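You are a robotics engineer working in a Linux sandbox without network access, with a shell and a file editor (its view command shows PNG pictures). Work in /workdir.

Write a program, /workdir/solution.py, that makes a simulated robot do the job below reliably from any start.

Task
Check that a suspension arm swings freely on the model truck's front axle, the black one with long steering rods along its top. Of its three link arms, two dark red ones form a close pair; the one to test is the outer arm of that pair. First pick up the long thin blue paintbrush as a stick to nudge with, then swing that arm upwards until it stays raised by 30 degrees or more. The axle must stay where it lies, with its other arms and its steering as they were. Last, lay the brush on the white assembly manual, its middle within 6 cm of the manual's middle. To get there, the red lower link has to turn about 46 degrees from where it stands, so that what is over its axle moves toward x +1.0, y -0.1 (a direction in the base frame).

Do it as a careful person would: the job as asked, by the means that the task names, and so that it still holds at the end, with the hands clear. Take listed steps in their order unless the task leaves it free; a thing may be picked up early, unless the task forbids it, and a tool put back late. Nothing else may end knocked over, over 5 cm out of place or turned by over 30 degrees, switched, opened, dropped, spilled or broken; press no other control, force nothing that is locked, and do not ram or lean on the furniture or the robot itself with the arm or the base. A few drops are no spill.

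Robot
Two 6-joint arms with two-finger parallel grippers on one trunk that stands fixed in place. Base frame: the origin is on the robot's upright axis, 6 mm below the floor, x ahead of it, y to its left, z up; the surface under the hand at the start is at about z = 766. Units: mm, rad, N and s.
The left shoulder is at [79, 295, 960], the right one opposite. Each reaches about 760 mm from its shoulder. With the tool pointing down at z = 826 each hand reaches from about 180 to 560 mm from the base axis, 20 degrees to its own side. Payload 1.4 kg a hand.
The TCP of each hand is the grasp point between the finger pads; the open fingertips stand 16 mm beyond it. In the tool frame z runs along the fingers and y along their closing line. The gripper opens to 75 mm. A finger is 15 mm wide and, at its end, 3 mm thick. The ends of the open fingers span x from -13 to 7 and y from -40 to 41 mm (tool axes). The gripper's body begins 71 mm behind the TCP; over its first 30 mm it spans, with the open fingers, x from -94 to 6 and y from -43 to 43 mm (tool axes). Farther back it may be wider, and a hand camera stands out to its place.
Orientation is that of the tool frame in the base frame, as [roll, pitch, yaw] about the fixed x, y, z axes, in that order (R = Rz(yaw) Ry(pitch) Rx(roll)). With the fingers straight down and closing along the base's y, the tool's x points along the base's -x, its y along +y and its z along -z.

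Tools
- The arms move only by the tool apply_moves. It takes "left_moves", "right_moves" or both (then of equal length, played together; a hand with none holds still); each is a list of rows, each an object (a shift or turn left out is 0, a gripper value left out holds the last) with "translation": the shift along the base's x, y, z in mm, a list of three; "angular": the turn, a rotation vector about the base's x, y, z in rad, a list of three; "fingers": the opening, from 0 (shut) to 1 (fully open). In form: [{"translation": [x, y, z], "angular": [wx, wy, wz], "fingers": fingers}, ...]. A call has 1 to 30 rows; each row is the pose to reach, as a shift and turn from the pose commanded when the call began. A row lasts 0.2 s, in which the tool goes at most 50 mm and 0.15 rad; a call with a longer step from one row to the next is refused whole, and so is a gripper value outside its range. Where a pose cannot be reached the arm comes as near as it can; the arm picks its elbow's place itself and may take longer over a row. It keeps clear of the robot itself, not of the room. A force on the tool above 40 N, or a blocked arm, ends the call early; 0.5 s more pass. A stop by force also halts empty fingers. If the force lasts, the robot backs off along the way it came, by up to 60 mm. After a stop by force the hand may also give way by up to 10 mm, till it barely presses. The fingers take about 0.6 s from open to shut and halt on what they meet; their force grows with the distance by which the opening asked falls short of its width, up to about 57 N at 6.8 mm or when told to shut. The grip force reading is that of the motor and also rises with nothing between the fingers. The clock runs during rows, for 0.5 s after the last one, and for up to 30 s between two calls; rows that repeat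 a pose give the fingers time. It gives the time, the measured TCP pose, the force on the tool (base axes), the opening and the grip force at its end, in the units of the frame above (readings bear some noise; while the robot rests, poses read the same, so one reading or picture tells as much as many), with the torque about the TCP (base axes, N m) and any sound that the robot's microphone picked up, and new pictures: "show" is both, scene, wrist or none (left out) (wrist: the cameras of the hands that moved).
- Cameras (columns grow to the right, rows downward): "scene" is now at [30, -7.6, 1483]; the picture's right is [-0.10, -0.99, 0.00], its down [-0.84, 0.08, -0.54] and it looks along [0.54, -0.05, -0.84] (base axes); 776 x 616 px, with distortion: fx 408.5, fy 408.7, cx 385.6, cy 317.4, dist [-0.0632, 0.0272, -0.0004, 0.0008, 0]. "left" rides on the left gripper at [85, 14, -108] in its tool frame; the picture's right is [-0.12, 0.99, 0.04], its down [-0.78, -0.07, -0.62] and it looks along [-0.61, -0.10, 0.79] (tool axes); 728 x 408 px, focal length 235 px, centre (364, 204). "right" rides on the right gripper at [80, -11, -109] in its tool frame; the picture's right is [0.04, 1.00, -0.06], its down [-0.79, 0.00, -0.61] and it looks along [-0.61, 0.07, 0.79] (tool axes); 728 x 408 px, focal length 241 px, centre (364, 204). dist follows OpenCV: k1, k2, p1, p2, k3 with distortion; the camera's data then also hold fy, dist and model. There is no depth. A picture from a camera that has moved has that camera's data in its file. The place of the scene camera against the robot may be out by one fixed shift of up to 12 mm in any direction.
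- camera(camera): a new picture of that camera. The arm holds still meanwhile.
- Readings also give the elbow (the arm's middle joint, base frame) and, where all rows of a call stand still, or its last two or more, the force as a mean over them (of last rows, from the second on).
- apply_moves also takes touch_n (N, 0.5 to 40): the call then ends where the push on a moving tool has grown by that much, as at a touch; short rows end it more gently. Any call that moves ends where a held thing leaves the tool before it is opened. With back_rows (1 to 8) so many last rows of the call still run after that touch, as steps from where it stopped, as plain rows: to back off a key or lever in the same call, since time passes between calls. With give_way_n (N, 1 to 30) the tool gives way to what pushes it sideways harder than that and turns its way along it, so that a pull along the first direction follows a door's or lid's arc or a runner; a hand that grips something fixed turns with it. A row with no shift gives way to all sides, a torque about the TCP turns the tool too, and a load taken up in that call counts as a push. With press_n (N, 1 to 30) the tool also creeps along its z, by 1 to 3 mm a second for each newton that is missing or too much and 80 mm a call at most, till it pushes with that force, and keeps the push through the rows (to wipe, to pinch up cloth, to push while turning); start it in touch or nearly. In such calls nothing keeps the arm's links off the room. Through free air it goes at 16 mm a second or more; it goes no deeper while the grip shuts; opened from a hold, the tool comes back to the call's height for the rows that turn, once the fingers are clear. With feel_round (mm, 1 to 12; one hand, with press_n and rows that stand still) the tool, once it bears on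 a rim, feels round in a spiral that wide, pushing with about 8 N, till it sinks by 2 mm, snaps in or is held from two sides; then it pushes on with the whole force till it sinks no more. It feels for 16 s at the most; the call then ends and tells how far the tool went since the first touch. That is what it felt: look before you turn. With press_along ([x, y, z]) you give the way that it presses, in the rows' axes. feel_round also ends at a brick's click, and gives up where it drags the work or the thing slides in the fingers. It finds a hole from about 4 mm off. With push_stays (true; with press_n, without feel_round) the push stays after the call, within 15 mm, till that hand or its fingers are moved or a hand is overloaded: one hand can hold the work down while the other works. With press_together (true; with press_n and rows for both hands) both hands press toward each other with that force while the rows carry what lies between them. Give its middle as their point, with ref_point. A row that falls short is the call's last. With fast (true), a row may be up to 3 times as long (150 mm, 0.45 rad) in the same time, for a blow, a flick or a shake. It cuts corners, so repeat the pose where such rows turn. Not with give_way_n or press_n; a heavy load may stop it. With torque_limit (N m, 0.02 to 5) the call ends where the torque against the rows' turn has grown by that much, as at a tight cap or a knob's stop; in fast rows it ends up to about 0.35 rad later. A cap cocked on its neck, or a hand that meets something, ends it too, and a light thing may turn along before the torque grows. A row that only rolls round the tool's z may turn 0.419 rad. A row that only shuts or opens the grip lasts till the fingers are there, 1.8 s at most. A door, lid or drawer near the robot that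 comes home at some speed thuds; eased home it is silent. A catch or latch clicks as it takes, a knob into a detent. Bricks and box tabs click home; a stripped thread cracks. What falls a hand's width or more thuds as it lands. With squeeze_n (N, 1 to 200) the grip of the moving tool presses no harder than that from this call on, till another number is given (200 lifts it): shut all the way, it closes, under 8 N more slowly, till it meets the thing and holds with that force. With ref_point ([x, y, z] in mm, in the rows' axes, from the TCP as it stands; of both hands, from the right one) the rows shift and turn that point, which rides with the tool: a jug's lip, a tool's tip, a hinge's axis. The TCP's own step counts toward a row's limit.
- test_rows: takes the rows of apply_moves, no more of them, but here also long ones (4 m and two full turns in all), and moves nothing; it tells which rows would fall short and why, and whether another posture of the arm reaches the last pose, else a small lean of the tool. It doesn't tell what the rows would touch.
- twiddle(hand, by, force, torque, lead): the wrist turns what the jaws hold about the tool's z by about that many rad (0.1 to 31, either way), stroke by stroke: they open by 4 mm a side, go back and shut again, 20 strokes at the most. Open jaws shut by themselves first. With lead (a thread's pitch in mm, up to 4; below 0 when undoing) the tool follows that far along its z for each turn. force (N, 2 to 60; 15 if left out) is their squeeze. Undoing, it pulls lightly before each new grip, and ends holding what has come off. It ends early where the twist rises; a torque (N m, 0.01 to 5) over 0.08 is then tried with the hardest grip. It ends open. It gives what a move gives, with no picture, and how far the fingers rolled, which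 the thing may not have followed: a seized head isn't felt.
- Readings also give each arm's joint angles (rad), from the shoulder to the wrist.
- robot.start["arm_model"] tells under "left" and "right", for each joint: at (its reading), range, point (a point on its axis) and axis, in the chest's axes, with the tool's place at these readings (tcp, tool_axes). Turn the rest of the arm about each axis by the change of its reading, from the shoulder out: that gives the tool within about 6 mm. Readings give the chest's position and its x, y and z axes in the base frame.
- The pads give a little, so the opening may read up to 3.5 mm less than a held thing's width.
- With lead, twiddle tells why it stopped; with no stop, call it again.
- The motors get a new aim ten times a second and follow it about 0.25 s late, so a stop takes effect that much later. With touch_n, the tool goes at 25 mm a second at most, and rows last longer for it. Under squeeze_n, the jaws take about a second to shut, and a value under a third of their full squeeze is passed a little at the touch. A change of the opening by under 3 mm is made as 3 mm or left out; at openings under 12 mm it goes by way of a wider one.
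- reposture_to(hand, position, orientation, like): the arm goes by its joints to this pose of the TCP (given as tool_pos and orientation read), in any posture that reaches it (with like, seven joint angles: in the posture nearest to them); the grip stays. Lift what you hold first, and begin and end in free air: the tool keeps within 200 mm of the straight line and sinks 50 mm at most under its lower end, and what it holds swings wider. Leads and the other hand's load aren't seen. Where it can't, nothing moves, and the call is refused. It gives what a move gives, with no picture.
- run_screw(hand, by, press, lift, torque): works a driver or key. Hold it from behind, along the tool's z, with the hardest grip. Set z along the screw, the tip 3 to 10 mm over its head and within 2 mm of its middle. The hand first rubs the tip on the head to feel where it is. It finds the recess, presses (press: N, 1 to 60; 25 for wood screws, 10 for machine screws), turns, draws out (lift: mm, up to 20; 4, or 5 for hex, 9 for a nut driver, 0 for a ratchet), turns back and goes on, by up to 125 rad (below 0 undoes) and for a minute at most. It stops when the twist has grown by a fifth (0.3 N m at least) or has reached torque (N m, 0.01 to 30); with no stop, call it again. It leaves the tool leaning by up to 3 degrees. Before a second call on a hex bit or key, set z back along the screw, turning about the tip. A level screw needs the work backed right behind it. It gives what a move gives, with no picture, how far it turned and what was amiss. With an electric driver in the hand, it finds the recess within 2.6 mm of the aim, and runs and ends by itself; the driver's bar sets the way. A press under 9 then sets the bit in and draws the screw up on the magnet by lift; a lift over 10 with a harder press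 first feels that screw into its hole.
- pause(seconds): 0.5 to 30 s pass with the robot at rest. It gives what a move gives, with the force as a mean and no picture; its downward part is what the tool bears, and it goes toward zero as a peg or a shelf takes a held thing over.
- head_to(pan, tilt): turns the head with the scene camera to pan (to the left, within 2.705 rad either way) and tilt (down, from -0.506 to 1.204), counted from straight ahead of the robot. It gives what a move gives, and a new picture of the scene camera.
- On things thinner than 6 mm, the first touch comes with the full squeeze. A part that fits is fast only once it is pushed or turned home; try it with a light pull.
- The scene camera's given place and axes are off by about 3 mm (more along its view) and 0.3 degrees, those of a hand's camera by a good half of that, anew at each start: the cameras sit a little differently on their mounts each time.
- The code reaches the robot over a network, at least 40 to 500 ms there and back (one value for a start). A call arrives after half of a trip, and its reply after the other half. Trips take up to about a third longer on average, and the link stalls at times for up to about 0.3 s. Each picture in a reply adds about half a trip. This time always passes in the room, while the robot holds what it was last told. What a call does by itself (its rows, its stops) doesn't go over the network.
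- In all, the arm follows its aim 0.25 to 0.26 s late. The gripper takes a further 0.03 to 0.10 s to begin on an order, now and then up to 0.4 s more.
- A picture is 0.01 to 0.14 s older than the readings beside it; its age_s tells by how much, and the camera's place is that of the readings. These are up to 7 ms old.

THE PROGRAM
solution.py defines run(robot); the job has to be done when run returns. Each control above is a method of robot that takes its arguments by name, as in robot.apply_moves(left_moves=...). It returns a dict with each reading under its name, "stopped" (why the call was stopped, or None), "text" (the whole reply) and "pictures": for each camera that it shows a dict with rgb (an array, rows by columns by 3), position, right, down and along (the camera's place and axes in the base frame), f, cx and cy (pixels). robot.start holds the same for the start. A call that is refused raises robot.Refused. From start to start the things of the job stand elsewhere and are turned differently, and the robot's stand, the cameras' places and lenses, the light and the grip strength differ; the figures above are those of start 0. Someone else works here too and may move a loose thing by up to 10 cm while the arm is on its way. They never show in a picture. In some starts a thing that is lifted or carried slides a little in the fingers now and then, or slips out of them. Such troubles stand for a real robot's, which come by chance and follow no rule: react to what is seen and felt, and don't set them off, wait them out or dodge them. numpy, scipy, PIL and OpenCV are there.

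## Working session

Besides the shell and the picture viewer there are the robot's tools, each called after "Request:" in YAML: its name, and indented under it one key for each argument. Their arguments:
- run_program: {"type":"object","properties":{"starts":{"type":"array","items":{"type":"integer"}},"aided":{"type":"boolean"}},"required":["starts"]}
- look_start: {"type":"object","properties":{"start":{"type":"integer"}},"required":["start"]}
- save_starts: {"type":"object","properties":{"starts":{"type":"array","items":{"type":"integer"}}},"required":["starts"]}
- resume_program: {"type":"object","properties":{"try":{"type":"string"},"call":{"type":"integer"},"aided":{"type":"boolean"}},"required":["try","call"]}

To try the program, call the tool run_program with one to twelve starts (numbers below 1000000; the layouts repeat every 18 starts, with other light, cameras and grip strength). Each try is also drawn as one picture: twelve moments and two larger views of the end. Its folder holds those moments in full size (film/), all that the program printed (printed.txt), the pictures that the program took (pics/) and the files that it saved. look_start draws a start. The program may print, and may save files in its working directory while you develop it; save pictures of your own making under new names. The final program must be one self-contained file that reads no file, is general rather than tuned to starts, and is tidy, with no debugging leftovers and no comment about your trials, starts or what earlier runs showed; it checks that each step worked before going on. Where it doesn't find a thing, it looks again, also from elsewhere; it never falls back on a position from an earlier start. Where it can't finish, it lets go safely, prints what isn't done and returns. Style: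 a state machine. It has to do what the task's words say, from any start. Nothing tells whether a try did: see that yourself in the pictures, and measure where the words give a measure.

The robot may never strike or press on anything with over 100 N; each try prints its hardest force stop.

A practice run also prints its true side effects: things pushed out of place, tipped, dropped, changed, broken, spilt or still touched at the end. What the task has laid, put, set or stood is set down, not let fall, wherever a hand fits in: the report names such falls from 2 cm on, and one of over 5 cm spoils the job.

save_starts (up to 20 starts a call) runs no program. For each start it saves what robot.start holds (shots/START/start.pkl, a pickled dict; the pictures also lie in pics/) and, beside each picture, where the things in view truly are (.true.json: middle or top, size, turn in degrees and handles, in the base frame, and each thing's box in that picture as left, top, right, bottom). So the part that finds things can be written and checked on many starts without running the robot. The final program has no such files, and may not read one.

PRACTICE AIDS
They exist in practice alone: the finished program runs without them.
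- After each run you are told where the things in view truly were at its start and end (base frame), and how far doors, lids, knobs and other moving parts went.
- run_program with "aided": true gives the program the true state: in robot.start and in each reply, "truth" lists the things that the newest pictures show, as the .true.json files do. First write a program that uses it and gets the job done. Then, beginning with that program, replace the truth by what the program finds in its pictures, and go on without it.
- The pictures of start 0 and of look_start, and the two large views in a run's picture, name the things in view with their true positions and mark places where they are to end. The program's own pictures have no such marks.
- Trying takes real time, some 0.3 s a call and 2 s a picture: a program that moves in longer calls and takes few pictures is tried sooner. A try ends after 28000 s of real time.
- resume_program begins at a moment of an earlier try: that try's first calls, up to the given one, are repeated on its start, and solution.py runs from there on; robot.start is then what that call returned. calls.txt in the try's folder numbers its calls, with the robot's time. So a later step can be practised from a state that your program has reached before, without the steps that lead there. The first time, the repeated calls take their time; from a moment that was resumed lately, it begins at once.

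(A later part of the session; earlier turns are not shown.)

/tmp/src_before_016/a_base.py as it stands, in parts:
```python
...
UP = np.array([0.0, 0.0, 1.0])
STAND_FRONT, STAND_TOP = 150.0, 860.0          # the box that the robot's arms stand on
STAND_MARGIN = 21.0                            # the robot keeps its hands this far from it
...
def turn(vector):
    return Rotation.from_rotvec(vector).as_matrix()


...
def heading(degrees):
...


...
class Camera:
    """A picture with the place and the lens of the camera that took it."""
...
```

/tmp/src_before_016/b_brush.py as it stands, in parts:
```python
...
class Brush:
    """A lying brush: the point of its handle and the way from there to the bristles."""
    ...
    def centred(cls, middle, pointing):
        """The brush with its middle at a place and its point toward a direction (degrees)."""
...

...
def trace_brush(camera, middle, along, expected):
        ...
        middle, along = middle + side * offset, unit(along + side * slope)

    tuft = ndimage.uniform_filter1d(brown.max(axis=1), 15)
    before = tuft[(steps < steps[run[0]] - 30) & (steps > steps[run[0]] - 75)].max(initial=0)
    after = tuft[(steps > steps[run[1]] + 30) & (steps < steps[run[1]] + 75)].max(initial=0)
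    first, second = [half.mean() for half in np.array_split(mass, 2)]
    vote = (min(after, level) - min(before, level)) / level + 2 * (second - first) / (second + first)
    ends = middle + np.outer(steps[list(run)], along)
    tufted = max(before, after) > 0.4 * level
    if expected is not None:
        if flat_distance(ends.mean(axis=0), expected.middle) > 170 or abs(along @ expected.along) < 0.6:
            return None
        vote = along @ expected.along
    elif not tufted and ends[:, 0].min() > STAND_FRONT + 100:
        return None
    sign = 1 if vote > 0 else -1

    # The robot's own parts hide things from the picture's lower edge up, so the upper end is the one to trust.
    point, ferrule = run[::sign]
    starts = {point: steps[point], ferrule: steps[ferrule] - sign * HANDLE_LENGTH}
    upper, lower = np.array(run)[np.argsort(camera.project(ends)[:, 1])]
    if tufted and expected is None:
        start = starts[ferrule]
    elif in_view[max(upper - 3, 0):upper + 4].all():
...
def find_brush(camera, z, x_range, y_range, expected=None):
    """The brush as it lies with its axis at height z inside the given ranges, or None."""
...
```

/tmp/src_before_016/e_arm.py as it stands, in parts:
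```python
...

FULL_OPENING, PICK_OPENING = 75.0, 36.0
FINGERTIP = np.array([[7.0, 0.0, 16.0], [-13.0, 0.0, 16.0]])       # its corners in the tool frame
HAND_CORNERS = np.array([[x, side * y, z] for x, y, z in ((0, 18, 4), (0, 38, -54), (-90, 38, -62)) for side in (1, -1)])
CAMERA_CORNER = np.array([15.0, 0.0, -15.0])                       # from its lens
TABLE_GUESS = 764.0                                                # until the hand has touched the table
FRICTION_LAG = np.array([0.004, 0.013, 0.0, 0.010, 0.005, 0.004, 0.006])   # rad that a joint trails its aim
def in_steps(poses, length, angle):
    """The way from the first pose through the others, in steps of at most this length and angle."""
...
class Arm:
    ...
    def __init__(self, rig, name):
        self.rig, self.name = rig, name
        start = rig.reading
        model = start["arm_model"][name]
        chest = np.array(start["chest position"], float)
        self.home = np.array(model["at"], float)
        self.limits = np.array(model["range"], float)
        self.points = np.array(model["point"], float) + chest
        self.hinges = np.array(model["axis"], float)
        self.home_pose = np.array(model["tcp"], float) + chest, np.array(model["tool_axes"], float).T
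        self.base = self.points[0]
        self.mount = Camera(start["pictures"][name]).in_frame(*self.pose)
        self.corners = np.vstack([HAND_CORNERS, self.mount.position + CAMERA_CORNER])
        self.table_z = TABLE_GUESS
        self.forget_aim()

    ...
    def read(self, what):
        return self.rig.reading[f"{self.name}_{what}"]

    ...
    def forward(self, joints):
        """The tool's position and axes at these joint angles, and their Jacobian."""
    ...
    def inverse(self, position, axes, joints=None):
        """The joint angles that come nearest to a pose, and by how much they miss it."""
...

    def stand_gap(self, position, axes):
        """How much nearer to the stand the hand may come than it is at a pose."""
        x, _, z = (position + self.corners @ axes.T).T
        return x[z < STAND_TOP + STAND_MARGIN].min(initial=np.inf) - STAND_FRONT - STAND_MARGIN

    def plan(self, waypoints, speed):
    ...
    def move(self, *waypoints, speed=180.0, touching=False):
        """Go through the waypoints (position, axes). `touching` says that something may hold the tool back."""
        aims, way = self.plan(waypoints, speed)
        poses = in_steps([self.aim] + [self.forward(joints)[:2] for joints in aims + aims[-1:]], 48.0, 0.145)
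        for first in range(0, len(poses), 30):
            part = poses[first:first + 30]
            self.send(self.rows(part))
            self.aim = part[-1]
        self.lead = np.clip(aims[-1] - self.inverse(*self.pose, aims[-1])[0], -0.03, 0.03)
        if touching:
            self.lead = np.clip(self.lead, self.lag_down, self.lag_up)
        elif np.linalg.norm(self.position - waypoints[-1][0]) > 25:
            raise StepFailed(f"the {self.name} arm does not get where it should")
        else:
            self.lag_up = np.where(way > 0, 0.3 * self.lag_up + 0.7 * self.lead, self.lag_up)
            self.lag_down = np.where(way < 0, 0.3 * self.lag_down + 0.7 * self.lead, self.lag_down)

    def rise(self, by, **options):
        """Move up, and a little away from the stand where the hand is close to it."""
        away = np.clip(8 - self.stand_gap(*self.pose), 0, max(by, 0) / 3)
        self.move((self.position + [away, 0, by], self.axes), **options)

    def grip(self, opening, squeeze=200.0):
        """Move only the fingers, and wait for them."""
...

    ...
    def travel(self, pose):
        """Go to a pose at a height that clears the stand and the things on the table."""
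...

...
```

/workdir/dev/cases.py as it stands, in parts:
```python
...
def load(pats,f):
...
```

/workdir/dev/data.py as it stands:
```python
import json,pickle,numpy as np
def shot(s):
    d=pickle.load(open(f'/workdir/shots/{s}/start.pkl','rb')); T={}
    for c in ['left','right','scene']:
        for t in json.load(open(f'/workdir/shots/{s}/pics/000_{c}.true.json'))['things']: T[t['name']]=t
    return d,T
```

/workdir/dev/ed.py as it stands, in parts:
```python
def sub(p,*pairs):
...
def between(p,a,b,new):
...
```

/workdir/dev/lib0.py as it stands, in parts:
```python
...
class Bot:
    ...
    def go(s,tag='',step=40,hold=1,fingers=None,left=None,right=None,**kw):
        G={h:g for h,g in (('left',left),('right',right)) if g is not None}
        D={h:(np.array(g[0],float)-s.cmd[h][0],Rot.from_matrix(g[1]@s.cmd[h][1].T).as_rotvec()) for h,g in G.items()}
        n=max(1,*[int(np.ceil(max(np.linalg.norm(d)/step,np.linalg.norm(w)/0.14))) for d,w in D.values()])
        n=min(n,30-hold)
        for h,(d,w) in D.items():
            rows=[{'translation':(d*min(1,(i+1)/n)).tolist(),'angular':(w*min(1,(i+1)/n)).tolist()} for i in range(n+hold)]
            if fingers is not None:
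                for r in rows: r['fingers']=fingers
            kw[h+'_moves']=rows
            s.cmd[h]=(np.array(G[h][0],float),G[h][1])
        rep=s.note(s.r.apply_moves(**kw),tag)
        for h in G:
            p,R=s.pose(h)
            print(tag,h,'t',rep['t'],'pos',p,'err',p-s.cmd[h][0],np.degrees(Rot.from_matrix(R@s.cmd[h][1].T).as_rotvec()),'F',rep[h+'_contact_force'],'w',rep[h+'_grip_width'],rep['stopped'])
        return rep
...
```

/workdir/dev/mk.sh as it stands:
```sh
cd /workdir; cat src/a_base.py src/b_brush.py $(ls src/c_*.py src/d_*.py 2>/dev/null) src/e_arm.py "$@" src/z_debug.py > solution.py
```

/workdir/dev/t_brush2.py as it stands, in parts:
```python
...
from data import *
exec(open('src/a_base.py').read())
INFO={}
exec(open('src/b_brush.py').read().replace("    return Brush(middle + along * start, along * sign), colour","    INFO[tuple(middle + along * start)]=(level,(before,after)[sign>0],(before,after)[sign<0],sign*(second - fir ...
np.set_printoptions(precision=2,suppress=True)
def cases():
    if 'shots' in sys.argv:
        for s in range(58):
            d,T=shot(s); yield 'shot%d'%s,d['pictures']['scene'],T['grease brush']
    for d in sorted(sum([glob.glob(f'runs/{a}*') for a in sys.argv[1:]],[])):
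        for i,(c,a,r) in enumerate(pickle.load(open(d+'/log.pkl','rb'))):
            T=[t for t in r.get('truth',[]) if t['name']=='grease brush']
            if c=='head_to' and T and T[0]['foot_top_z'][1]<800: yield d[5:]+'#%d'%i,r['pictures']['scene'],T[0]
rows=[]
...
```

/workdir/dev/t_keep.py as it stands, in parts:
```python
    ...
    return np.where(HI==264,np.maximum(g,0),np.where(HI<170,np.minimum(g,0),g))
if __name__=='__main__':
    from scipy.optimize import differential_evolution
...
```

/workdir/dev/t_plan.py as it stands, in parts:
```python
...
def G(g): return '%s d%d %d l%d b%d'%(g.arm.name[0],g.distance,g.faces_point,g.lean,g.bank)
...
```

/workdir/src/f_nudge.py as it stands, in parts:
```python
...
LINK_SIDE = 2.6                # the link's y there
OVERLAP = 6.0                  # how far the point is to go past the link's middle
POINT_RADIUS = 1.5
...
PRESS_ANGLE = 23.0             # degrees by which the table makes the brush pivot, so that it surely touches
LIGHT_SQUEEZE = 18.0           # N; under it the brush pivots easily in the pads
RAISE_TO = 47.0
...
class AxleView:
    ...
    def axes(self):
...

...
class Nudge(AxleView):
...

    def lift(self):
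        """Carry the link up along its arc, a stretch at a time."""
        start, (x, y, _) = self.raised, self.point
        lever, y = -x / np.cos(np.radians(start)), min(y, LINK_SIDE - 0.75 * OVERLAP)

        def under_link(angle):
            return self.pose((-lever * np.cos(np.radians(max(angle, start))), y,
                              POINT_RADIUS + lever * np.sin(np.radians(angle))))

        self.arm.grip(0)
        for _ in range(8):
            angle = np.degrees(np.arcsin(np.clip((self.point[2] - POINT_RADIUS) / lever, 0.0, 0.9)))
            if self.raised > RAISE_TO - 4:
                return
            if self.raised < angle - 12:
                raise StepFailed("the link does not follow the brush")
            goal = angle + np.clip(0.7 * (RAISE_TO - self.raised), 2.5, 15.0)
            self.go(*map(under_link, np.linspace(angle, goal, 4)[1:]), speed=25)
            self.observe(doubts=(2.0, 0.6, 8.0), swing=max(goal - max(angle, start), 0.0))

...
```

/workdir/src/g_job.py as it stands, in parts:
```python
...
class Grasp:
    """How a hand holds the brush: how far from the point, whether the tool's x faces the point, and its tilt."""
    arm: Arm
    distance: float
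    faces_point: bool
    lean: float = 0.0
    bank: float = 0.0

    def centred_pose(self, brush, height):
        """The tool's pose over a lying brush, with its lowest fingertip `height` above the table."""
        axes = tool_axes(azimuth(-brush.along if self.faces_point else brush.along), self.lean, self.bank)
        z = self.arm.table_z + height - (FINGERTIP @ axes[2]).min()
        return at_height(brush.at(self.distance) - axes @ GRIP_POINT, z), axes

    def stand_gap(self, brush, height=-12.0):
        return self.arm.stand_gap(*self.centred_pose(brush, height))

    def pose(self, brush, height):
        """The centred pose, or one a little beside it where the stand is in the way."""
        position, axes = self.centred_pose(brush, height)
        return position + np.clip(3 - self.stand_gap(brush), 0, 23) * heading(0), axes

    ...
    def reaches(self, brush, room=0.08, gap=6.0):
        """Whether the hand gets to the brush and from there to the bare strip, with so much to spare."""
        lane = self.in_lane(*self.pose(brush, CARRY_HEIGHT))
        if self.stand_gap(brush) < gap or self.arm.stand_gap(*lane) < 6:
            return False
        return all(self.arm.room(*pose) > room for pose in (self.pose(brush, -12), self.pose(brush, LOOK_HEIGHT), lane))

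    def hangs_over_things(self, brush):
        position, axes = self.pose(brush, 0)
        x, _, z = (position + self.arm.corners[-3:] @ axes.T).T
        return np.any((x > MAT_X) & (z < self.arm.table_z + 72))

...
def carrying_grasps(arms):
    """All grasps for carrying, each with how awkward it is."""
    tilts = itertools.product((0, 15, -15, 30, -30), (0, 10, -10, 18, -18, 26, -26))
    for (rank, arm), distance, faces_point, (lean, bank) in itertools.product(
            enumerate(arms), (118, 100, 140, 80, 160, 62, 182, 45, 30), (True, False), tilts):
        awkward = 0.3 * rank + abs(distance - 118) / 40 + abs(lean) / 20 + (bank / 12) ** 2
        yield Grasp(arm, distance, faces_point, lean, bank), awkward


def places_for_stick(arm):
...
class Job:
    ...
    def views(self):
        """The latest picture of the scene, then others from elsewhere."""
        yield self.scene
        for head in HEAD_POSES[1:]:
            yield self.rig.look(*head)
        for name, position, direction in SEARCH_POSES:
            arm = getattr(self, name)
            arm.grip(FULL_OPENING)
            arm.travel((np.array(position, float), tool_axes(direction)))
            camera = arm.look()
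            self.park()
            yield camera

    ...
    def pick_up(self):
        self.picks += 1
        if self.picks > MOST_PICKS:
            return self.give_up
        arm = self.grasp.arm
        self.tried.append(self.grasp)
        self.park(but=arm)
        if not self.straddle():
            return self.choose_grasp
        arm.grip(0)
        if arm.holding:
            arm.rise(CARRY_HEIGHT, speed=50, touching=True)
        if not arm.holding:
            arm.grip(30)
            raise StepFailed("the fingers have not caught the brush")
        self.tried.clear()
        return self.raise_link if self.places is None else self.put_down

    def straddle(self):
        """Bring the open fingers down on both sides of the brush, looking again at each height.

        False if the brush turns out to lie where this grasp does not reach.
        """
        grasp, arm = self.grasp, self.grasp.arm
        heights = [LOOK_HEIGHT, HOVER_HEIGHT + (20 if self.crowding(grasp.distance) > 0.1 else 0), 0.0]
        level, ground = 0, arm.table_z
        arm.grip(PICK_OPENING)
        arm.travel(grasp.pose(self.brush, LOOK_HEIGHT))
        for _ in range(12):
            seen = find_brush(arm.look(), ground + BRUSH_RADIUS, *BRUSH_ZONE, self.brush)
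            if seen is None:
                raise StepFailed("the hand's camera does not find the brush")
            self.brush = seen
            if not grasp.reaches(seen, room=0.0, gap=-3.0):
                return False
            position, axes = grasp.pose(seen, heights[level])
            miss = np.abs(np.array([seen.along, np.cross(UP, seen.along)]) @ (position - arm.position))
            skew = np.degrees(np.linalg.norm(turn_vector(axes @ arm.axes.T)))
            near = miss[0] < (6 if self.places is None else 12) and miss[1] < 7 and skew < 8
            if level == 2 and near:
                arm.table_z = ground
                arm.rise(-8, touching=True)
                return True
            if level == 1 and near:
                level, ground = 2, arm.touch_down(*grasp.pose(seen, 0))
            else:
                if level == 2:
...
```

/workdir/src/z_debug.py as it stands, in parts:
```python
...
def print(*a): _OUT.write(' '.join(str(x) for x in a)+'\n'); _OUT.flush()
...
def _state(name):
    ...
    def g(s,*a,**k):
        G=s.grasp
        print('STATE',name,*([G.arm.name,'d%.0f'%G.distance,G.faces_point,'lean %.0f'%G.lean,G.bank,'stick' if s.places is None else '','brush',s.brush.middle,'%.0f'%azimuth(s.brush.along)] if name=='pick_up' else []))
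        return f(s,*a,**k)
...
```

```bash
cd /workdir && cat dev/t_brush2.py; cat > dev/t_vote.py <<'E'
import sys,pickle,glob
exec(open('src/a_base.py').read())
V=[]
exec(open('src/b_brush.py').read().replace("    tufted = max(before","    V.append((middle,along,run,vote,mass.copy(),peak[body].copy(),in_view,ends,before/level,after/level))\n    tufted = max(before"))
from multiprocessing import Pool
def one(d):
    L=pickle.load(open(d,'rb')); B=None; out=[]; w={}
    for i,(c,a,r) in enumerate(L):
        for t in r.get('truth') or []:
            if t['name']=='grease brush': B=t
        for n in ('left','right'): w[n]=r.get(n+'_grip_width',w.get(n))
        if c=='camera' and B and w[a['camera']]>14 and B['foot_top_z'][1]-B['foot_top_z'][0]<20:
            cam=Camera(r['pictures'][a['camera']]); V.clear(); true=Brush.centred(B['centre'],B['yaw']+180)
            find_brush(cam,768.7,(120,720),(-520,620),true)
            c=[v for v in V if abs(v[1]@true.along)>.95 and abs(np.cross(UP,true.along)@(v[0]-true.middle))<30]
            if c:
                v=max(c,key=lambda v:v[2][1]-v[2][0]); s=int(np.sign(v[1]@true.along)); e=((v[7]-true.point)@true.along)[::s]
                out.append((d[5:-8],i,v[3]*s,e,v[4][::s],v[5][::s],v[8:][::s]))
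    return out
if __name__=='__main__':
    R=sum(Pool(8).map(one,sorted(glob.glob('runs/01[1245678]*/log.pkl'))),[]); pickle.dump(R,open('/tmp/votes.pkl','wb'))
    v=np.array([r[2] for r in R]); print(len(v),np.percentile(v,[0,1,5,25,50,75,100]).round(2))
    for r in R:
        if r[2]<-0.12 or r[0].endswith('75') and r[1]<60: print(r[0],r[1],round(r[2],2),r[3].round(0),np.round(r[6],2))
E
python dev/t_vote.py | head -50
```

```text
import sys,time,glob,pickle; sys.path.insert(0,'dev')
from data import *
exec(open('src/a_base.py').read())
INFO={}
exec(open('src/b_brush.py').read().replace("    return Brush(middle + along * start, along * sign), colour","    INFO[tuple(middle + along * start)]=(level,(before,after)[sign>0],(before,after)[sign<0],sign*(second - first) / (second + first),run[1]-run[0])\n    return Brush(middle + along * start, along * sign), colour"))
np.set_printoptions(precision=2,suppress=True)
def cases():
    if 'shots' in sys.argv:
        for s in range(58):
            d,T=shot(s); yield 'shot%d'%s,d['pictures']['scene'],T['grease brush']
    for d in sorted(sum([glob.glob(f'runs/{a}*') for a in sys.argv[1:]],[])):
        for i,(c,a,r) in enumerate(pickle.load(open(d+'/log.pkl','rb'))):
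            T=[t for t in r.get('truth',[]) if t['name']=='grease brush']
            if c=='head_to' and T and T[0]['foot_top_z'][1]<800: yield d[5:]+'#%d'%i,r['pictures']['scene'],T[0]
rows=[]
for n,p,B in cases():
    b=find_brush(Camera(p),B['centre'][2],(120,720),(-520,620))
    if b is None: print(n,'None'); continue
    e=flat_distance(b.middle,B['centre']); a=(azimuth(b.along)-B['yaw']+180)%360-180; I=np.array(INFO[tuple(b.point)])
    if e>20 or abs(a)>5: print(n,'%.0f %.0f'%(e,a),I,b.middle)
    else: rows.append(np.r_[I,I[1]/I[0],I[2]/I[0],e])
print(len(rows),'level tuft other taper len tuft/l other/l err'); print(np.percentile(rows,[0,5,50,95,100],axis=0))
698 [-0.87 -0.17  0.07  0.33  0.86  1.35  2.45]
012_start13 117 -0.17 [ 37. 171.] [0.03 0.04]
014_start13 40 -0.5 [  9. 172.] [0.52 0.03]
014_start13 58 -0.36 [  6. 170.] [0.42 0.  ]
014_start13 104 -0.42 [  8. 172.] [0.44 0.04]
014_start13 132 -0.45 [  8. 173.] [0.54 0.  ]
014_start7 79 -0.56 [ -3. 149.] [0.   0.04]
015_start13 214 -0.22 [ -7. 144.] [0.   0.03]
015_start13 228 -0.17 [ -6. 142.] [0.   0.03]
017_start75 6 1.31 [  5. 166.] [0.03 0.86]
017_start75 8 0.23 [ 73. 166.] [0.07 0.29]
017_start75 19 0.04 [ 97. 171.] [0.22 0.25]
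017_start75 30 -0.11 [ 99. 172.] [0.27 0.24]
017_start75 41 0.03 [ 92. 172.] [0.19 0.22]
017_start75 45 0.29 [  1. 128.] [0.05 0.  ]
017_start75 56 -0.14 [ 93. 172.] [0.2  0.16]
017_start75 67 -0.15 [100. 172.] [0.25 0.21]
017_start75 127 -0.87 [  3. 162.] [0.2  0.41]
```

```bash
cd /workdir && cat > /tmp/a.py <<'E'
import pickle,numpy as np
R=pickle.load(open('/tmp/votes.pkl','rb')); T=[]
for r in R:
    w=r[4]/np.maximum(r[5],1)*.5; ok=r[5]>.3*np.sort(r[5])[-30]; w=w[ok]
    a,_,b=[np.median(x) for x in np.array_split(w,3)]; T.append((b-a)/(a+b))
    if T[-1]<0 or r[0].endswith('75'): print(r[0],r[1],'%.2f %.1f %.1f'%(T[-1],a,b),r[3].round(0),end=' | ')
print(); print(np.percentile(T,[0,1,5,25,50,75,100]).round(2))
E
python /tmp/a.py
```

```text
012_start14 98 -0.01 4.3 4.3 [ 44. 195.] | 012_start7 13 -0.14 2.2 1.7 [ 15. 156.] | 014_start13 156 -0.05 5.5 5.0 [ 52. 161.] | 014_start13 174 -0.13 4.7 3.7 [ 64. 180.] | 014_start7 28 -0.15 3.5 2.6 [ 17. 158.] | 014_start7 30 -0.16 3.8 2.8 [ 21. 157.] | 014_start7 33 -0.27 4.0 2.3 [ 25. 154.] | 014_start7 57 -0.16 3.8 2.8 [ 25. 157.] | 014_start7 59 -0.14 3.3 2.5 [ 19. 154.] | 014_start7 61 -0.11 2.8 2.3 [ 12. 149.] | 014_start7 75 -0.03 3.0 2.8 [ -1. 155.] | 014_start7 77 -0.09 3.1 2.6 [ -2. 152.] | 014_start7 79 -0.19 3.0 2.1 [ -3. 149.] | 014_start7 111 -0.03 3.9 3.7 [ 27. 159.] | 014_start7 113 -0.19 3.9 2.6 [ 28. 157.] | 014_start7 115 -0.25 4.1 2.4 [ 33. 155.] | 014_start7 138 -0.15 3.7 2.7 [ 15. 155.] | 014_start7 140 -0.11 3.2 2.6 [ 17. 155.] | 014_start7 142 -0.10 2.7 2.2 [ 11. 151.] | 014_start7 157 -0.19 3.6 2.4 [ 21. 158.] | 014_start7 159 -0.23 3.9 2.4 [ 29. 156.] | 014_start7 161 -0.29 4.0 2.2 [ 31. 155.] | 015_start2 282 -0.05 4.6 4.2 [ 55. 159.] | 015_start2 284 -0.07 4.4 3.8 [ 57. 160.] | 015_start2 286 -0.20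 4.3 2.8 [ 53. 158.] | 017_start75 6 0.29 3.6 6.6 [  5. 166.] | 017_start75 8 0.01 5.7 5.8 [ 73. 166.] | 017_start75 19 0.01 6.6 6.6 [ 97. 171.] | 017_start75 30 -0.05 6.7 6.0 [ 99. 172.] | 017_start75 41 0.00 6.2 6.2 [ 92. 172.] | 017_start75 45 0.20 3.8 5.7 [  1. 128.] | 017_start75 56 0.00 6.5 6.5 [ 93. 172.] | 017_start75 67 -0.01 6.4 6.2 [100. 172.] | 017_start75 78 -0.00 6.4 6.4 [ 99. 172.] | 017_start75 89 -0.03 6.5 6.1 [ 96. 172.] | 017_start75 93 0.21 3.3 5.0 [ 1. 76.] | 017_start75 104 -0.00 6.4 6.4 [ 93. 172.] | 017_start75 108 0.21 3.0 4.7 [ 1. 77.] | 017_start75 119 -0.02 6.7 6.4 [ 93. 172.] | 017_start75 123 0.22 3.2 5.1 [ 1. 77.] | 017_start75 127 -0.40 3.7 1.6 [  3. 162.] | 017_start75 138 -0.00 6.6 6.5 [ 93. 173.] | 017_start75 142 0.23 3.0 4.8 [ 1. 77.] | 017_start75 153 -0.00 6.6 6.6 [ 95. 172.] | 017_start75 164 0.00 6.4 6.4 [ 95. 172.] | 017_start75 168 0.23 3.1 4.9 [ 0. 76.] | 017_start78 8 -0.12 4.9 3.8 [ 71. 165.] | 017_start78 15 -0.10 3.9 3.2 [ 41. 158.] | 
[-0.4  -0.19 -0.    0.17  0.26  0.37  0.78]
```

```bash
cd /workdir && cat > /tmp/e.py <<'E'
exec(open('/workdir/dev/ed.py').read())
sub('e_arm.py',
 ("FULL_OPENING, PICK_OPENING = 75.0, 36.0","FULL_OPENING, PICK_OPENING, NARROW_OPENING = 75.0, 36.0, 18.0"),
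 ("""HAND_CORNERS = np.array([[x, side * y, z] for x, y, z in ((0, 18, 4), (0, 38, -54), (-90, 38, -62)) for side in (1, -1)])
CAMERA_CORNER = np.array([15.0, 0.0, -15.0])                       # from its lens
""",""),
 ("        self.corners = np.vstack([HAND_CORNERS, self.mount.position + CAMERA_CORNER])\n",""),
 ('''    def stand_gap(self, position, axes):
        """How much nearer to the stand the hand may come than it is at a pose."""
        x, _, z = (position + self.corners @ axes.T).T
        return x[z < STAND_TOP + STAND_MARGIN].min(initial=np.inf) - STAND_FRONT - STAND_MARGIN
''','''    def corners(self, position, axes, opening):
        """The corners of the fingers (four), of the gripper's body (two) and of the camera at a pose."""
        outline = (0, opening / 2, 2), (0, opening / 2 + 20, -54), (-90, 38, -62)
        local = [(x, side * y, z) for x, y, z in outline for side in (1, -1)] + [self.mount.position + (15, 0, -15)]
        return position + np.array(local) @ axes.T

    def stand_gap(self, position, axes, opening):
        """How much nearer to the stand the hand may come than it is at a pose."""
        x, _, z = self.corners(position, axes, opening).T
        return x[z < STAND_TOP + STAND_MARGIN].min(initial=np.inf) - STAND_FRONT - STAND_MARGIN

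    def off_stand(self, position, axes, gap=0.0, most=15.0):
        """The pose, moved out a little if it leaves less than this gap to the stand."""
        lack = gap - self.stand_gap(position, axes, self.read("grip_width"))
        return position + np.clip(lack, 0, most) * heading(0), axes
'''),
 ('''        poses = in_steps([self.aim] + [self.forward(joints)[:2] for joints in aims + aims[-1:]], 48.0, 0.145)
''','''        poses = [self.off_stand(*self.forward(joints)[:2]) for joints in aims + aims[-1:]]
        poses = in_steps([self.aim, *poses], 48.0, 0.145)
'''),
 ('''        self.lead = np.clip(aims[-1] - self.inverse(*self.pose, aims[-1])[0], -0.03, 0.03)
''','''        self.lead = np.clip(self.inverse(*self.aim, aims[-1])[0] - self.inverse(*self.pose, aims[-1])[0], -0.03, 0.03)
'''),
 ('''        away = np.clip(8 - self.stand_gap(*self.pose), 0, max(by, 0) / 3)
        self.move((self.position + [away, 0, by], self.axes), **options)
''','''        self.move(self.off_stand(self.position + by * UP, self.axes, 8.0, max(by, 0) / 3), **options)
'''),
)
sub('g_job.py',
 ("    bank: float = 0.0\n","    bank: float = 0.0\n    opening: float = PICK_OPENING\n"),
 ("return self.arm.stand_gap(*self.centred_pose(brush, height))","return self.arm.stand_gap(*self.centred_pose(brush, height), self.opening)"),
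 ("np.clip(3 - self.stand_gap(brush), 0, 23)","np.clip(1 - self.stand_gap(brush), 0, 23)"),
 ("self.arm.stand_gap(*lane) < 6","self.arm.stand_gap(*lane, self.opening) < 6"),
 ("""        position, axes = self.pose(brush, 0)
        x, _, z = (position + self.arm.corners[-3:] @ axes.T).T
""","""        x, _, z = self.arm.corners(*self.pose(brush, 0), self.opening)[4:].T
"""),
 ("""    for (rank, arm), distance, faces_point, (lean, bank) in itertools.product(
            enumerate(arms), (118, 100, 140, 80, 160, 62, 182, 45, 30), (True, False), tilts):
        awkward = 0.3 * rank + abs(distance - 118) / 40 + abs(lean) / 20 + (bank / 12) ** 2
        yield Grasp(arm, distance, faces_point, lean, bank), awkward
""","""    for (rank, arm), distance, faces_point, (lean, bank) in itertools.product(
            enumerate(arms), (118, 100, 140, 80, 160, 62, 182, 45, 200, 32, 20), (True, False), tilts):
        awkward = 0.3 * rank + abs(distance - 118) / 40 + abs(lean) / 20 + (bank / 12) ** 2
        yield Grasp(arm, distance, faces_point, lean, bank), awkward
        yield Grasp(arm, distance, faces_point, lean, bank, NARROW_OPENING), awkward + 2
"""),
 ("        arm.grip(PICK_OPENING)\n","        arm.grip(grasp.opening)\n"),
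 ("""            self.brush = seen
            if not grasp.reaches(seen, room=0.0, gap=-3.0):
""","""            same_way_round, self.brush = seen.along @ self.brush.along > 0, seen
            if not (same_way_round and grasp.reaches(seen, room=0.0, gap=-3.0)):
"""),
 ("miss[1] < 7 and","miss[1] < grasp.opening / 5 and"),
 ("""            arm.grip(FULL_OPENING)
            arm.travel((np.array""","""            arm.grip(NARROW_OPENING)
            arm.travel((np.array"""),
 ("            arm.grip(30)\n","            arm.grip(NARROW_OPENING)\n"),
)
sub('b_brush.py',
 ("""        vote = along @ expected.along
    elif not tufted and ends[:, 0].min() > STAND_FRONT + 100:
        return None
""","""        vote += 1.1 * np.sign(along @ expected.along)
    elif not tufted:
        if ends[:, 0].min() > STAND_FRONT + 100:
            return None
        vote -= 0.25 * np.sign(along[0])       # the stand may hide the bristles
"""))
sub('f_nudge.py',("LIGHT_SQUEEZE = 18.0","LIGHT_SQUEEZE = 10.0"))
between('f_nudge.py','    def lift(self):','        self.arm.grip(0)\n        for _ in range(8):\n            angle','''    def lift(self):
        """Carry the link up along its arc, a stretch at a time. The brush levels off, lest it push the axle aside."""
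        start, steep, (x, y, _) = self.raised, self.aim_axes, self.point
        lever, y = -x / np.cos(np.radians(start)), min(y, LINK_SIDE - 0.75 * OVERLAP)
        spare_slope = max(self.slope - 16, 0.0)

        def under_link(angle):
            self.aim_axes = steep @ turn([0, np.radians(min(spare_slope, 0.7 * angle)), 0])
            return self.pose((-lever * np.cos(np.radians(max(angle, start))), y,
                              POINT_RADIUS + lever * np.sin(np.radians(angle))))

''')
sub('z_debug.py',("G.bank,'stick'","G.bank,'op%d'%G.opening,'stick'"))
E
python /tmp/e.py; bash dev/mk.sh src/f_nudge.py src/g_job.py; python dev/t_plan.py | cut -c1-150; python dev/t_brush2.py shots 016 017 | tail -18
```

```text
0 | 6/0 | l d118 1 l0 b0 ->b0 (285,140) 110 | l d83 1 l20 b0 | ways (240, 275) look 0.46 0.38 | b0 (285,10) 100 | r d118 0 l0 b0 ->b0 (487,-194) 353 o
1 | 12/-0 | r d118 0 l0 b0 ->b0 (285,140) 130 | l d68 1 l20 b0 | ways (240, 275) look 0.34 0.49 | b0 (285,10) 100 | r d118 0 l0 b0 ->b0 (418,-288) 265
2 | 3/0 | l d60 1 l20 b0 | ways (240, 275) look 0.42 0.64 | b0 (285,10) 100 | r d118 0 l0 b0 ->b0 (464,-162) 91 off 0 | 0.4s
3 | 11/-1 | r d118 1 l0 b0 ->b0 (285,140) 130 | l d76 1 l20 b0 | ways (240, 275) look 0.55 0.45 | b0 (285,10) 100 | r d118 0 l0 b0 ->b0 (537,-153) 278
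4 | 5/-1 | l d118 0 l0 b0 ->b0 (285,140) 80 | l d81 1 l20 b0 | ways (240, 275) look 0.29 0.46 | b0 (285,10) 100 | r d118 0 l0 b0 ->b0 (471,-293) 4 off
5 | 8/0 | l d75 1 l20 b0 | ways (240, 275) look 0.44 0.29 | b0 (285,10) 100 | r d118 0 l0 b0 ->b0 (534,-254) 355 off 0 | 0.4s
6 | 96/178 | l d118 1 l0 b0 ->b0 (285,140) 110 | l d76 1 l20 b0 | ways (240, 275) look 0.48 0.56 | b0 (285,10) 100 | r d118 0 l0 b0 ->b12 (582,-113) 2
7 | 9/-1 | l d45 0 l0 b-10 ->b0 (285,140) 90 | l d83 1 l20 b0 | ways (240, 275) look 0.48 0.38 | b0 (285,10) 100 | r d118 0 l0 b0 ->b0 (537,-230) 341 
8 | 13/0 | l d72 1 l20 b0 | ways (240, 275) look 0.49 0.42 | b0 (285,10) 100 | r d118 0 l0 b0 ->b0 (488,-201) 343 off 0 | 0.4s
9 | 10/1 | l d79 1 l14 b0 | ways (240, 275) look 0.33 0.44 | b0 (285,10) 100 | r d118 0 l0 b0 ->b0 (547,-231) 86 off 0 | 0.4s
10 | 6/-0 | l d118 0 l0 b0 ->b0 (285,140) 80 | l d65 1 l20 b0 | ways (240, 275) look 0.33 0.56 | b0 (285,10) 100 | r d118 0 l0 b0 ->b0 (558,-195) 128 
11 | 16/1 | l d118 0 l0 b0 ->b0 (285,140) 80 | l d76 1 l20 b0 | ways (240, 275) look 0.33 0.57 | b0 (285,10) 100 | r d118 0 l0 b0 ->b0 (566,-218) 125 
12 | 6/0 | l d118 0 l0 b0 ->b0 (285,140) 80 | l d73 1 l20 b0 | ways (240, 275) look 0.44 0.61 | b0 (285,10) 100 | r d118 0 l0 b0 ->b0 (460,-185) 9 off
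13 | 38/179 | l d118 0 l15 b0 ->b0 (285,140) 90 | l d71 1 l20 b0 | ways (240, 275) look 0.38 0.52 | b0 (285,10) 100 | r d118 0 l0 b0 ->b0 (455,-276) 3
14 | 7/0 | l d81 1 l14 b0 | ways (240, 275) look 0.43 0.42 | b0 (285,10) 100 | r d118 0 l0 b0 ->b0 (473,-259) 1 off 0 | 0.4s
15 | 7/-1 | l d118 0 l0 b0 ->b0 (285,140) 80 | l d69 1 l20 b0 | ways (240, 275) look 0.41 0.57 | b0 (285,10) 100 | r d118 0 l0 b0 ->b0 (481,-218) 8 of
16 | 2/0 | l d71 1 l20 b0 | ways (240, 275) look 0.32 0.53 | b0 (285,10) 100 | r d118 0 l0 b0 ->b0 (467,-267) 358 off 0 | 0.4s
17 | 7/1 | l d79 1 l14 b0 | ways (240, 275) look 0.37 0.41 | b0 (285,10) 100 | r d118 0 l0 b0 ->b0 (519,-239) 92 off 0 | 0.4s
017_start75#147 None
017_start75#148 None
017_start75#149 None
017_start75#150 None
017_start75#158 None
017_start75#159 None
017_start75#160 None
017_start75#161 None
017_start78#3 25 -1 [ 63.46  54.92   4.79   0.31 170.  ] [375.33  68.74 760.  ]
017_start78#25 20 2 [ 59.62  65.01   2.82   0.22 167.  ] [298.36 137.   759.  ]
017_start78#75 21 1 [ 61.36  56.66   2.36   0.22 169.  ] [299.54  -4.98 759.  ]
017_start78#92 29 2 [ 53.38  54.51   5.02   0.33 169.  ] [ 622.22 -140.13  765.  ]
87 level tuft other taper len tuft/l other/l err
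[[ 23.91   1.35   1.    -0.01  64.     0.04   0.02   1.1 ]
 [ 33.57   3.01   1.19   0.11  94.5    0.07   0.02   2.61]
 [ 46.37  66.91   2.41   0.24 162.     1.39   0.05   8.07]
 [ 62.7   90.19  18.65   0.41 166.     2.06   0.36  15.41]
 [ 73.44 107.52  25.88   0.51 170.     2.81   0.5   17.32]]
```

Request:
run_program:
  starts: [75,76,77]
  aided: true

```text
start 75: the program ran to its end; ended at 185 s after 92 calls; force stops 0; side effects: none; picture: runs/018_start75/film.png
truly, at the start (base frame, mm): grease brush middle [226.0, 38.0, 767.0], turned 84.0 degrees; red lower link middle [461.0, 348.0, 770.0], turned to -0.8 degrees (shut 0.0, open 53.0); assembly manual middle [537.0, -153.0, 765.0], turned -172.0 degrees; link bracket middle [447.0, 56.0, 767.0], turned -49.0 degrees; servo lead middle [455.0, 144.0, 766.0]; loop strap length middle [514.0, 92.0, 818.0], turned to -0.0 degrees (shut 0.0, open 75.0); loop strap length middle [511.0, 97.0, 813.0], turned to -0.0 degrees (shut 0.0, open 75.0); loop strap length middle [508.0, 99.0, 804.0], turned to -0.1 degrees (shut 0.0, open 75.0); loop strap length middle [507.0, 99.0, 794.0], turned to -0.1 degrees (shut 0.0, open 75.0); loop strap length middle [507.0, 99.0, 782.0], turned to -0.0 degrees (shut 0.0, open 75.0); red upper link middle [465.0, 323.0, 779.0], turned to -0.6 degrees (shut 0.0, open 55.0); servo plug middle [451.0, 201.0, 766.0], turned -3.0 degrees; front lower link middle [467.0, 287.0, 777.0], turned to -0.6 degrees (shut 0.0, open 45.0); battery tray middle [517.0, 112.0, 785.0], turned -110.0 degrees; hook strap length middle [553.0, 81.0, 808.0], turned to -0.0 degrees (shut 0.0, open 75.0); hook strap length middle [560.0, 80.0, 825.0], turned to -0.0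 degrees (shut 0.0, open 75.0)
truly, at the end (base frame, mm): grease brush middle [542.0, -158.0, 772.0], turned -81.0 degrees; red lower link middle [476.0, 348.0, 806.0], turned to 44.8 degrees (shut 0.0, open 53.0); assembly manual middle [537.0, -153.0, 765.0], turned -172.0 degrees; steering wheel middle [488.0, -615.0, 909.0], turned to -0.0 degrees (shut 0.0, open 35.0); receiver box middle [488.0, -433.0, 788.0], turned -105.0 degrees; red upper link middle [465.0, 322.0, 779.0], turned to -0.9 degrees (shut 0.0, open 55.0); radio transmitter middle [533.0, -591.0, 869.0], turned -94.0 degrees; throttle trigger middle [531.0, -616.0, 864.0], turned to -0.0 degrees (shut 0.0, open 22.0); right front stub shaft middle [526.0, 409.0, 779.0], turned to 0.0 degrees (shut 0.0, open 360.0); right steering knuckle middle [527.0, 393.0, 783.0], turned to 0.1 degrees (shut 0.0, open 32.0); front lower link middle [467.0, 286.0, 776.0], turned to -0.9 degrees (shut 0.0, open 45.0); tool case middle [554.0, 502.0, 772.0], turned -79.0 degrees; tool case lid middle [553.0, 499.0, 767.0], turned to 0.2 degrees (shut 0.0, open 100.0); bit handle middle [552.0, 539.0, 780.0], turned 101.0 degrees; upper case spine middle [541.0, 572.0, 770.0], turned to 0.2 degrees (shut 0.0, open 100.0); tie rod middle [537.0, 306.0, 806.0], turned to -0.1 degrees (shut 0.0, open 33.0)
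truly, parts that move: red lower link turns from 0 (shut) to 53 (open) degrees: -0.8 at the start, -0.8 to 44.8 on the way, 44.8 at the end; loop strap length turns from 0 (shut) to 75 (open) degrees: -0 at the start, -0 to -0 on the way, -0 at the end; loop strap length turns from 0 (shut) to 75 (open) degrees: -0 at the start, -0 to -0 on the way, -0 at the end; loop strap length turns from 0 (shut) to 75 (open) degrees: -0.1 at the start, -0.1 to -0.1 on the way, -0.1 at the end; loop strap length turns from 0 (shut) to 75 (open) degrees: -0.1 at the start, -0.1 to -0.1 on the way, -0.1 at the end; loop strap length turns from 0 (shut) to 75 (open) degrees: -0 at the start, -0 to -0 on the way, -0 at the end; red upper link turns from 0 (shut) to 55 (open) degrees: -0.6 at the start, -0.9 to -0.6 on the way, -0.9 at the end; front lower link turns from 0 (shut) to 45 (open) degrees: -0.6 at the start, -0.9 to -0.6 on the way, -0.9 at the end

start 76: the program ran to its end; ended at 205 s after 101 calls; force stops 0; side effects: none; picture: runs/018_start76/film.png
truly, at the start (base frame, mm): grease brush middle [369.0, 27.0, 763.0], turned 116.0 degrees; red lower link middle [494.0, 192.0, 766.0], turned to -0.8 degrees (shut 0.0, open 53.0); assembly manual middle [472.0, -293.0, 761.0], turned 95.0 degrees; link bracket middle [472.0, -57.0, 763.0], turned -12.0 degrees; loop strap length middle [546.0, -72.0, 815.0], turned to -0.0 degrees (shut 0.0, open 75.0); loop strap length middle [545.0, -66.0, 809.0], turned to -0.0 degrees (shut 0.0, open 75.0); loop strap length middle [543.0, -64.0, 801.0], turned to -0.1 degrees (shut 0.0, open 75.0); loop strap length middle [541.0, -63.0, 790.0], turned to -0.1 degrees (shut 0.0, open 75.0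); servo lead middle [499.0, -8.0, 763.0]; red upper link middle [495.0, 167.0, 776.0], turned to -0.6 degrees (shut 0.0, open 55.0); front lower link middle [493.0, 130.0, 773.0], turned to -0.6 degrees (shut 0.0, open 45.0); loop strap length middle [541.0, -63.0, 778.0], turned to -0.0 degrees (shut 0.0, open 75.0); hook strap middle [594.0, -98.0, 836.0], turned to -0.0 degrees (shut 0.0, open 75.0); hook strap length middle [588.0, -96.0, 821.0], turned to -0.0 degrees (shut 0.0, open 75.0); hook strap length middle [581.0, -93.0, 804.0], turned to -0.0 degrees (shut 0.0, open 75.0); battery tray middle [554.0, -54.0, 781.0], turned -125.0 degrees
truly, at the end (base frame, mm): grease brush middle [475.0, -288.0, 769.0], turned -175.0 degrees; red lower link middle [505.0, 184.0, 803.0], turned to 45.3 degrees (shut 0.0, open 53.0); assembly manual middle [472.0, -292.0, 761.0], turned 95.0 degrees; radio switch middle [416.0, -755.0, 944.0], turned to -24.0 degrees (shut -24.0, open 24.0); upper case spine middle [517.0, 405.0, 766.0], turned to 0.2 degrees (shut 0.0, open 100.0); steering wheel middle [366.0, -779.0, 905.0], turned to -0.0 degrees (shut 0.0, open 35.0); manual page middle [472.0, -292.0, 764.0], its own corners [[620.0, -387.0, 765.0], [600.0, -172.0, 764.0], [323.0, -198.0, 764.0], [343.0, -412.0, 765.0]], 100% lying open; bit handle middle [542.0, 381.0, 776.0], turned 128.0 degrees; servo horn middle [579.0, -542.0, 801.0], turned to 25.0 degrees (shut 0.0, open 90.0); receiver box middle [490.0, -666.0, 784.0], turned -125.0 degrees; radio transmitter middle [417.0, -778.0, 866.0], turned -121.0 degrees; spare servo middle [570.0, -541.0, 777.0], turned -42.0 degrees; tool case middle [560.0, 349.0, 768.0], turned -52.0 degrees; throttle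 trigger middle [404.0, -799.0, 860.0], turned to -0.0 degrees (shut 0.0, open 22.0); tool case lid middle [561.0, 346.0, 764.0], turned to 0.2 degrees (shut 0.0, open 100.0); hex bit middle [578.0, 372.0, 772.0], turned 128.0 degrees
truly, parts that move: red lower link turns from 0 (shut) to 53 (open) degrees: -0.8 at the start, -0.8 to 45.3 on the way, 45.3 at the end; loop strap length turns from 0 (shut) to 75 (open) degrees: -0 at the start, -0 to -0 on the way, -0 at the end; loop strap length turns from 0 (shut) to 75 (open) degrees: -0 at the start, -0 to -0 on the way, -0 at the end; loop strap length turns from 0 (shut) to 75 (open) degrees: -0.1 at the start, -0.1 to -0.1 on the way, -0.1 at the end; loop strap length turns from 0 (shut) to 75 (open) degrees: -0.1 at the start, -0.1 to -0.1 on the way, -0.1 at the end; red upper link turns from 0 (shut) to 55 (open) degrees: -0.6 at the start, -1.1 to -0.6 on the way, -1.1 at the end; front lower link turns from 0 (shut) to 45 (open) degrees: -0.6 at the start, -1.1 to -0.6 on the way, -1.1 at the end; loop strap length turns from 0 (shut) to 75 (open) degrees: -0 at the start, -0 to -0 on the way, -0 at the end

start 77: the program ran to its end; ended at 138 s after 80 calls; force stops 0; side effects: none; picture: runs/018_start77/film.png
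truly, at the start (base frame, mm): grease brush middle [259.0, -84.0, 760.0], turned -127.0 degrees; red lower link middle [505.0, 258.0, 763.0], turned to -0.8 degrees (shut 0.0, open 53.0); assembly manual middle [534.0, -255.0, 758.0], turned 85.0 degrees; link bracket middle [467.0, -27.0, 760.0], turned -35.0 degrees; loop strap middle [519.0, -47.0, 801.0], turned to -0.0 degrees (shut 0.0, open 75.0); loop strap length middle [525.0, -37.0, 808.0], turned to -0.0 degrees (shut 0.0, open 75.0); loop strap length middle [530.0, -28.0, 812.0], turned to -0.0 degrees (shut 0.0, open 75.0); loop strap length middle [533.0, -21.0, 812.0], turned to -0.0 degrees (shut 0.0, open 75.0); loop strap length middle [535.0, -15.0, 807.0], turned to -0.0 degrees (shut 0.0, open 75.0); hook strap middle [557.0, -69.0, 834.0], turned to -0.0 degrees (shut 0.0, open 75.0); hook strap length middle [554.0, -64.0, 818.0], turned to -0.0 degrees (shut 0.0, open 75.0); hook strap length middle [550.0, -57.0, 801.0], turned to -0.0 degrees (shut 0.0, open 75.0); front lower link middle [503.0, 196.0, 770.0], turned to -0.6 degrees (shut 0.0, open 45.0); hook strap length middle [548.0, -53.0, 788.0], turned to -0.0 degrees (shut 0.0, open 75.0); red upper link middle [506.0, 232.0, 773.0], turned to -0.6 degrees (shut 0.0, open 55.0); battery tray middle [550.0, -10.0, 778.0], turned -160.0 degrees
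truly, at the end (base frame, mm): grease brush middle [552.0, -252.0, 765.0], turned 149.0 degrees; red lower link middle [522.0, 254.0, 802.0], turned to 49.0 degrees (shut 0.0, open 53.0); assembly manual middle [534.0, -255.0, 758.0], turned 85.0 degrees; radio switch middle [344.0, -675.0, 941.0], turned to -24.0 degrees (shut -24.0, open 24.0); steering wheel middle [316.0, -723.0, 902.0], turned to -0.0 degrees (shut 0.0, open 35.0); radio transmitter middle [357.0, -693.0, 863.0], turned -87.0 degrees; receiver box middle [441.0, -535.0, 781.0], turned -110.0 degrees; upper case spine middle [568.0, 559.0, 763.0], turned to 0.1 degrees (shut 0.0, open 100.0); bit handle middle [583.0, 530.0, 772.0], turned 108.0 degrees; tool case middle [589.0, 496.0, 765.0], turned -72.0 degrees; servo horn middle [610.0, -487.0, 798.0], turned to 25.0 degrees (shut 0.0, open 90.0); tool case lid middle [589.0, 493.0, 760.0], turned to 0.2 degrees (shut 0.0, open 100.0); spare servo middle [602.0, -483.0, 774.0], turned -65.0 degrees; pack lead middle [553.0, -626.0, 759.0]; teal pack's plug middle [573.0, -587.0, 759.0], turned -174.0 degrees; red upper link middle [505.0, 230.0, 773.0], turned to -0.9 degrees (shut 0.0, open 55.0)
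truly, parts that move: red lower link turns from 0 (shut) to 53 (open) degrees: -0.8 at the start, -0.8 to 49 on the way, 49 at the end; loop strap turns from 0 (shut) to 75 (open) degrees: -0 at the start, -0 to -0 on the way, -0 at the end; loop strap length turns from 0 (shut) to 75 (open) degrees: -0 at the start, -0 to -0 on the way, -0 at the end; loop strap length turns from 0 (shut) to 75 (open) degrees: -0 at the start, -0 to -0 on the way, -0 at the end; loop strap length turns from 0 (shut) to 75 (open) degrees: -0 at the start, -0 to -0 on the way, -0 at the end; loop strap length turns from 0 (shut) to 75 (open) degrees: -0 at the start, -0 to -0 on the way, -0 at the end; hook strap turns from 0 (shut) to 75 (open) degrees: -0 at the start, -0 to -0 on the way, -0 at the end; hook strap length turns from 0 (shut) to 75 (open) degrees: -0 at the start, -0 to -0 on the way, -0 at the end
```

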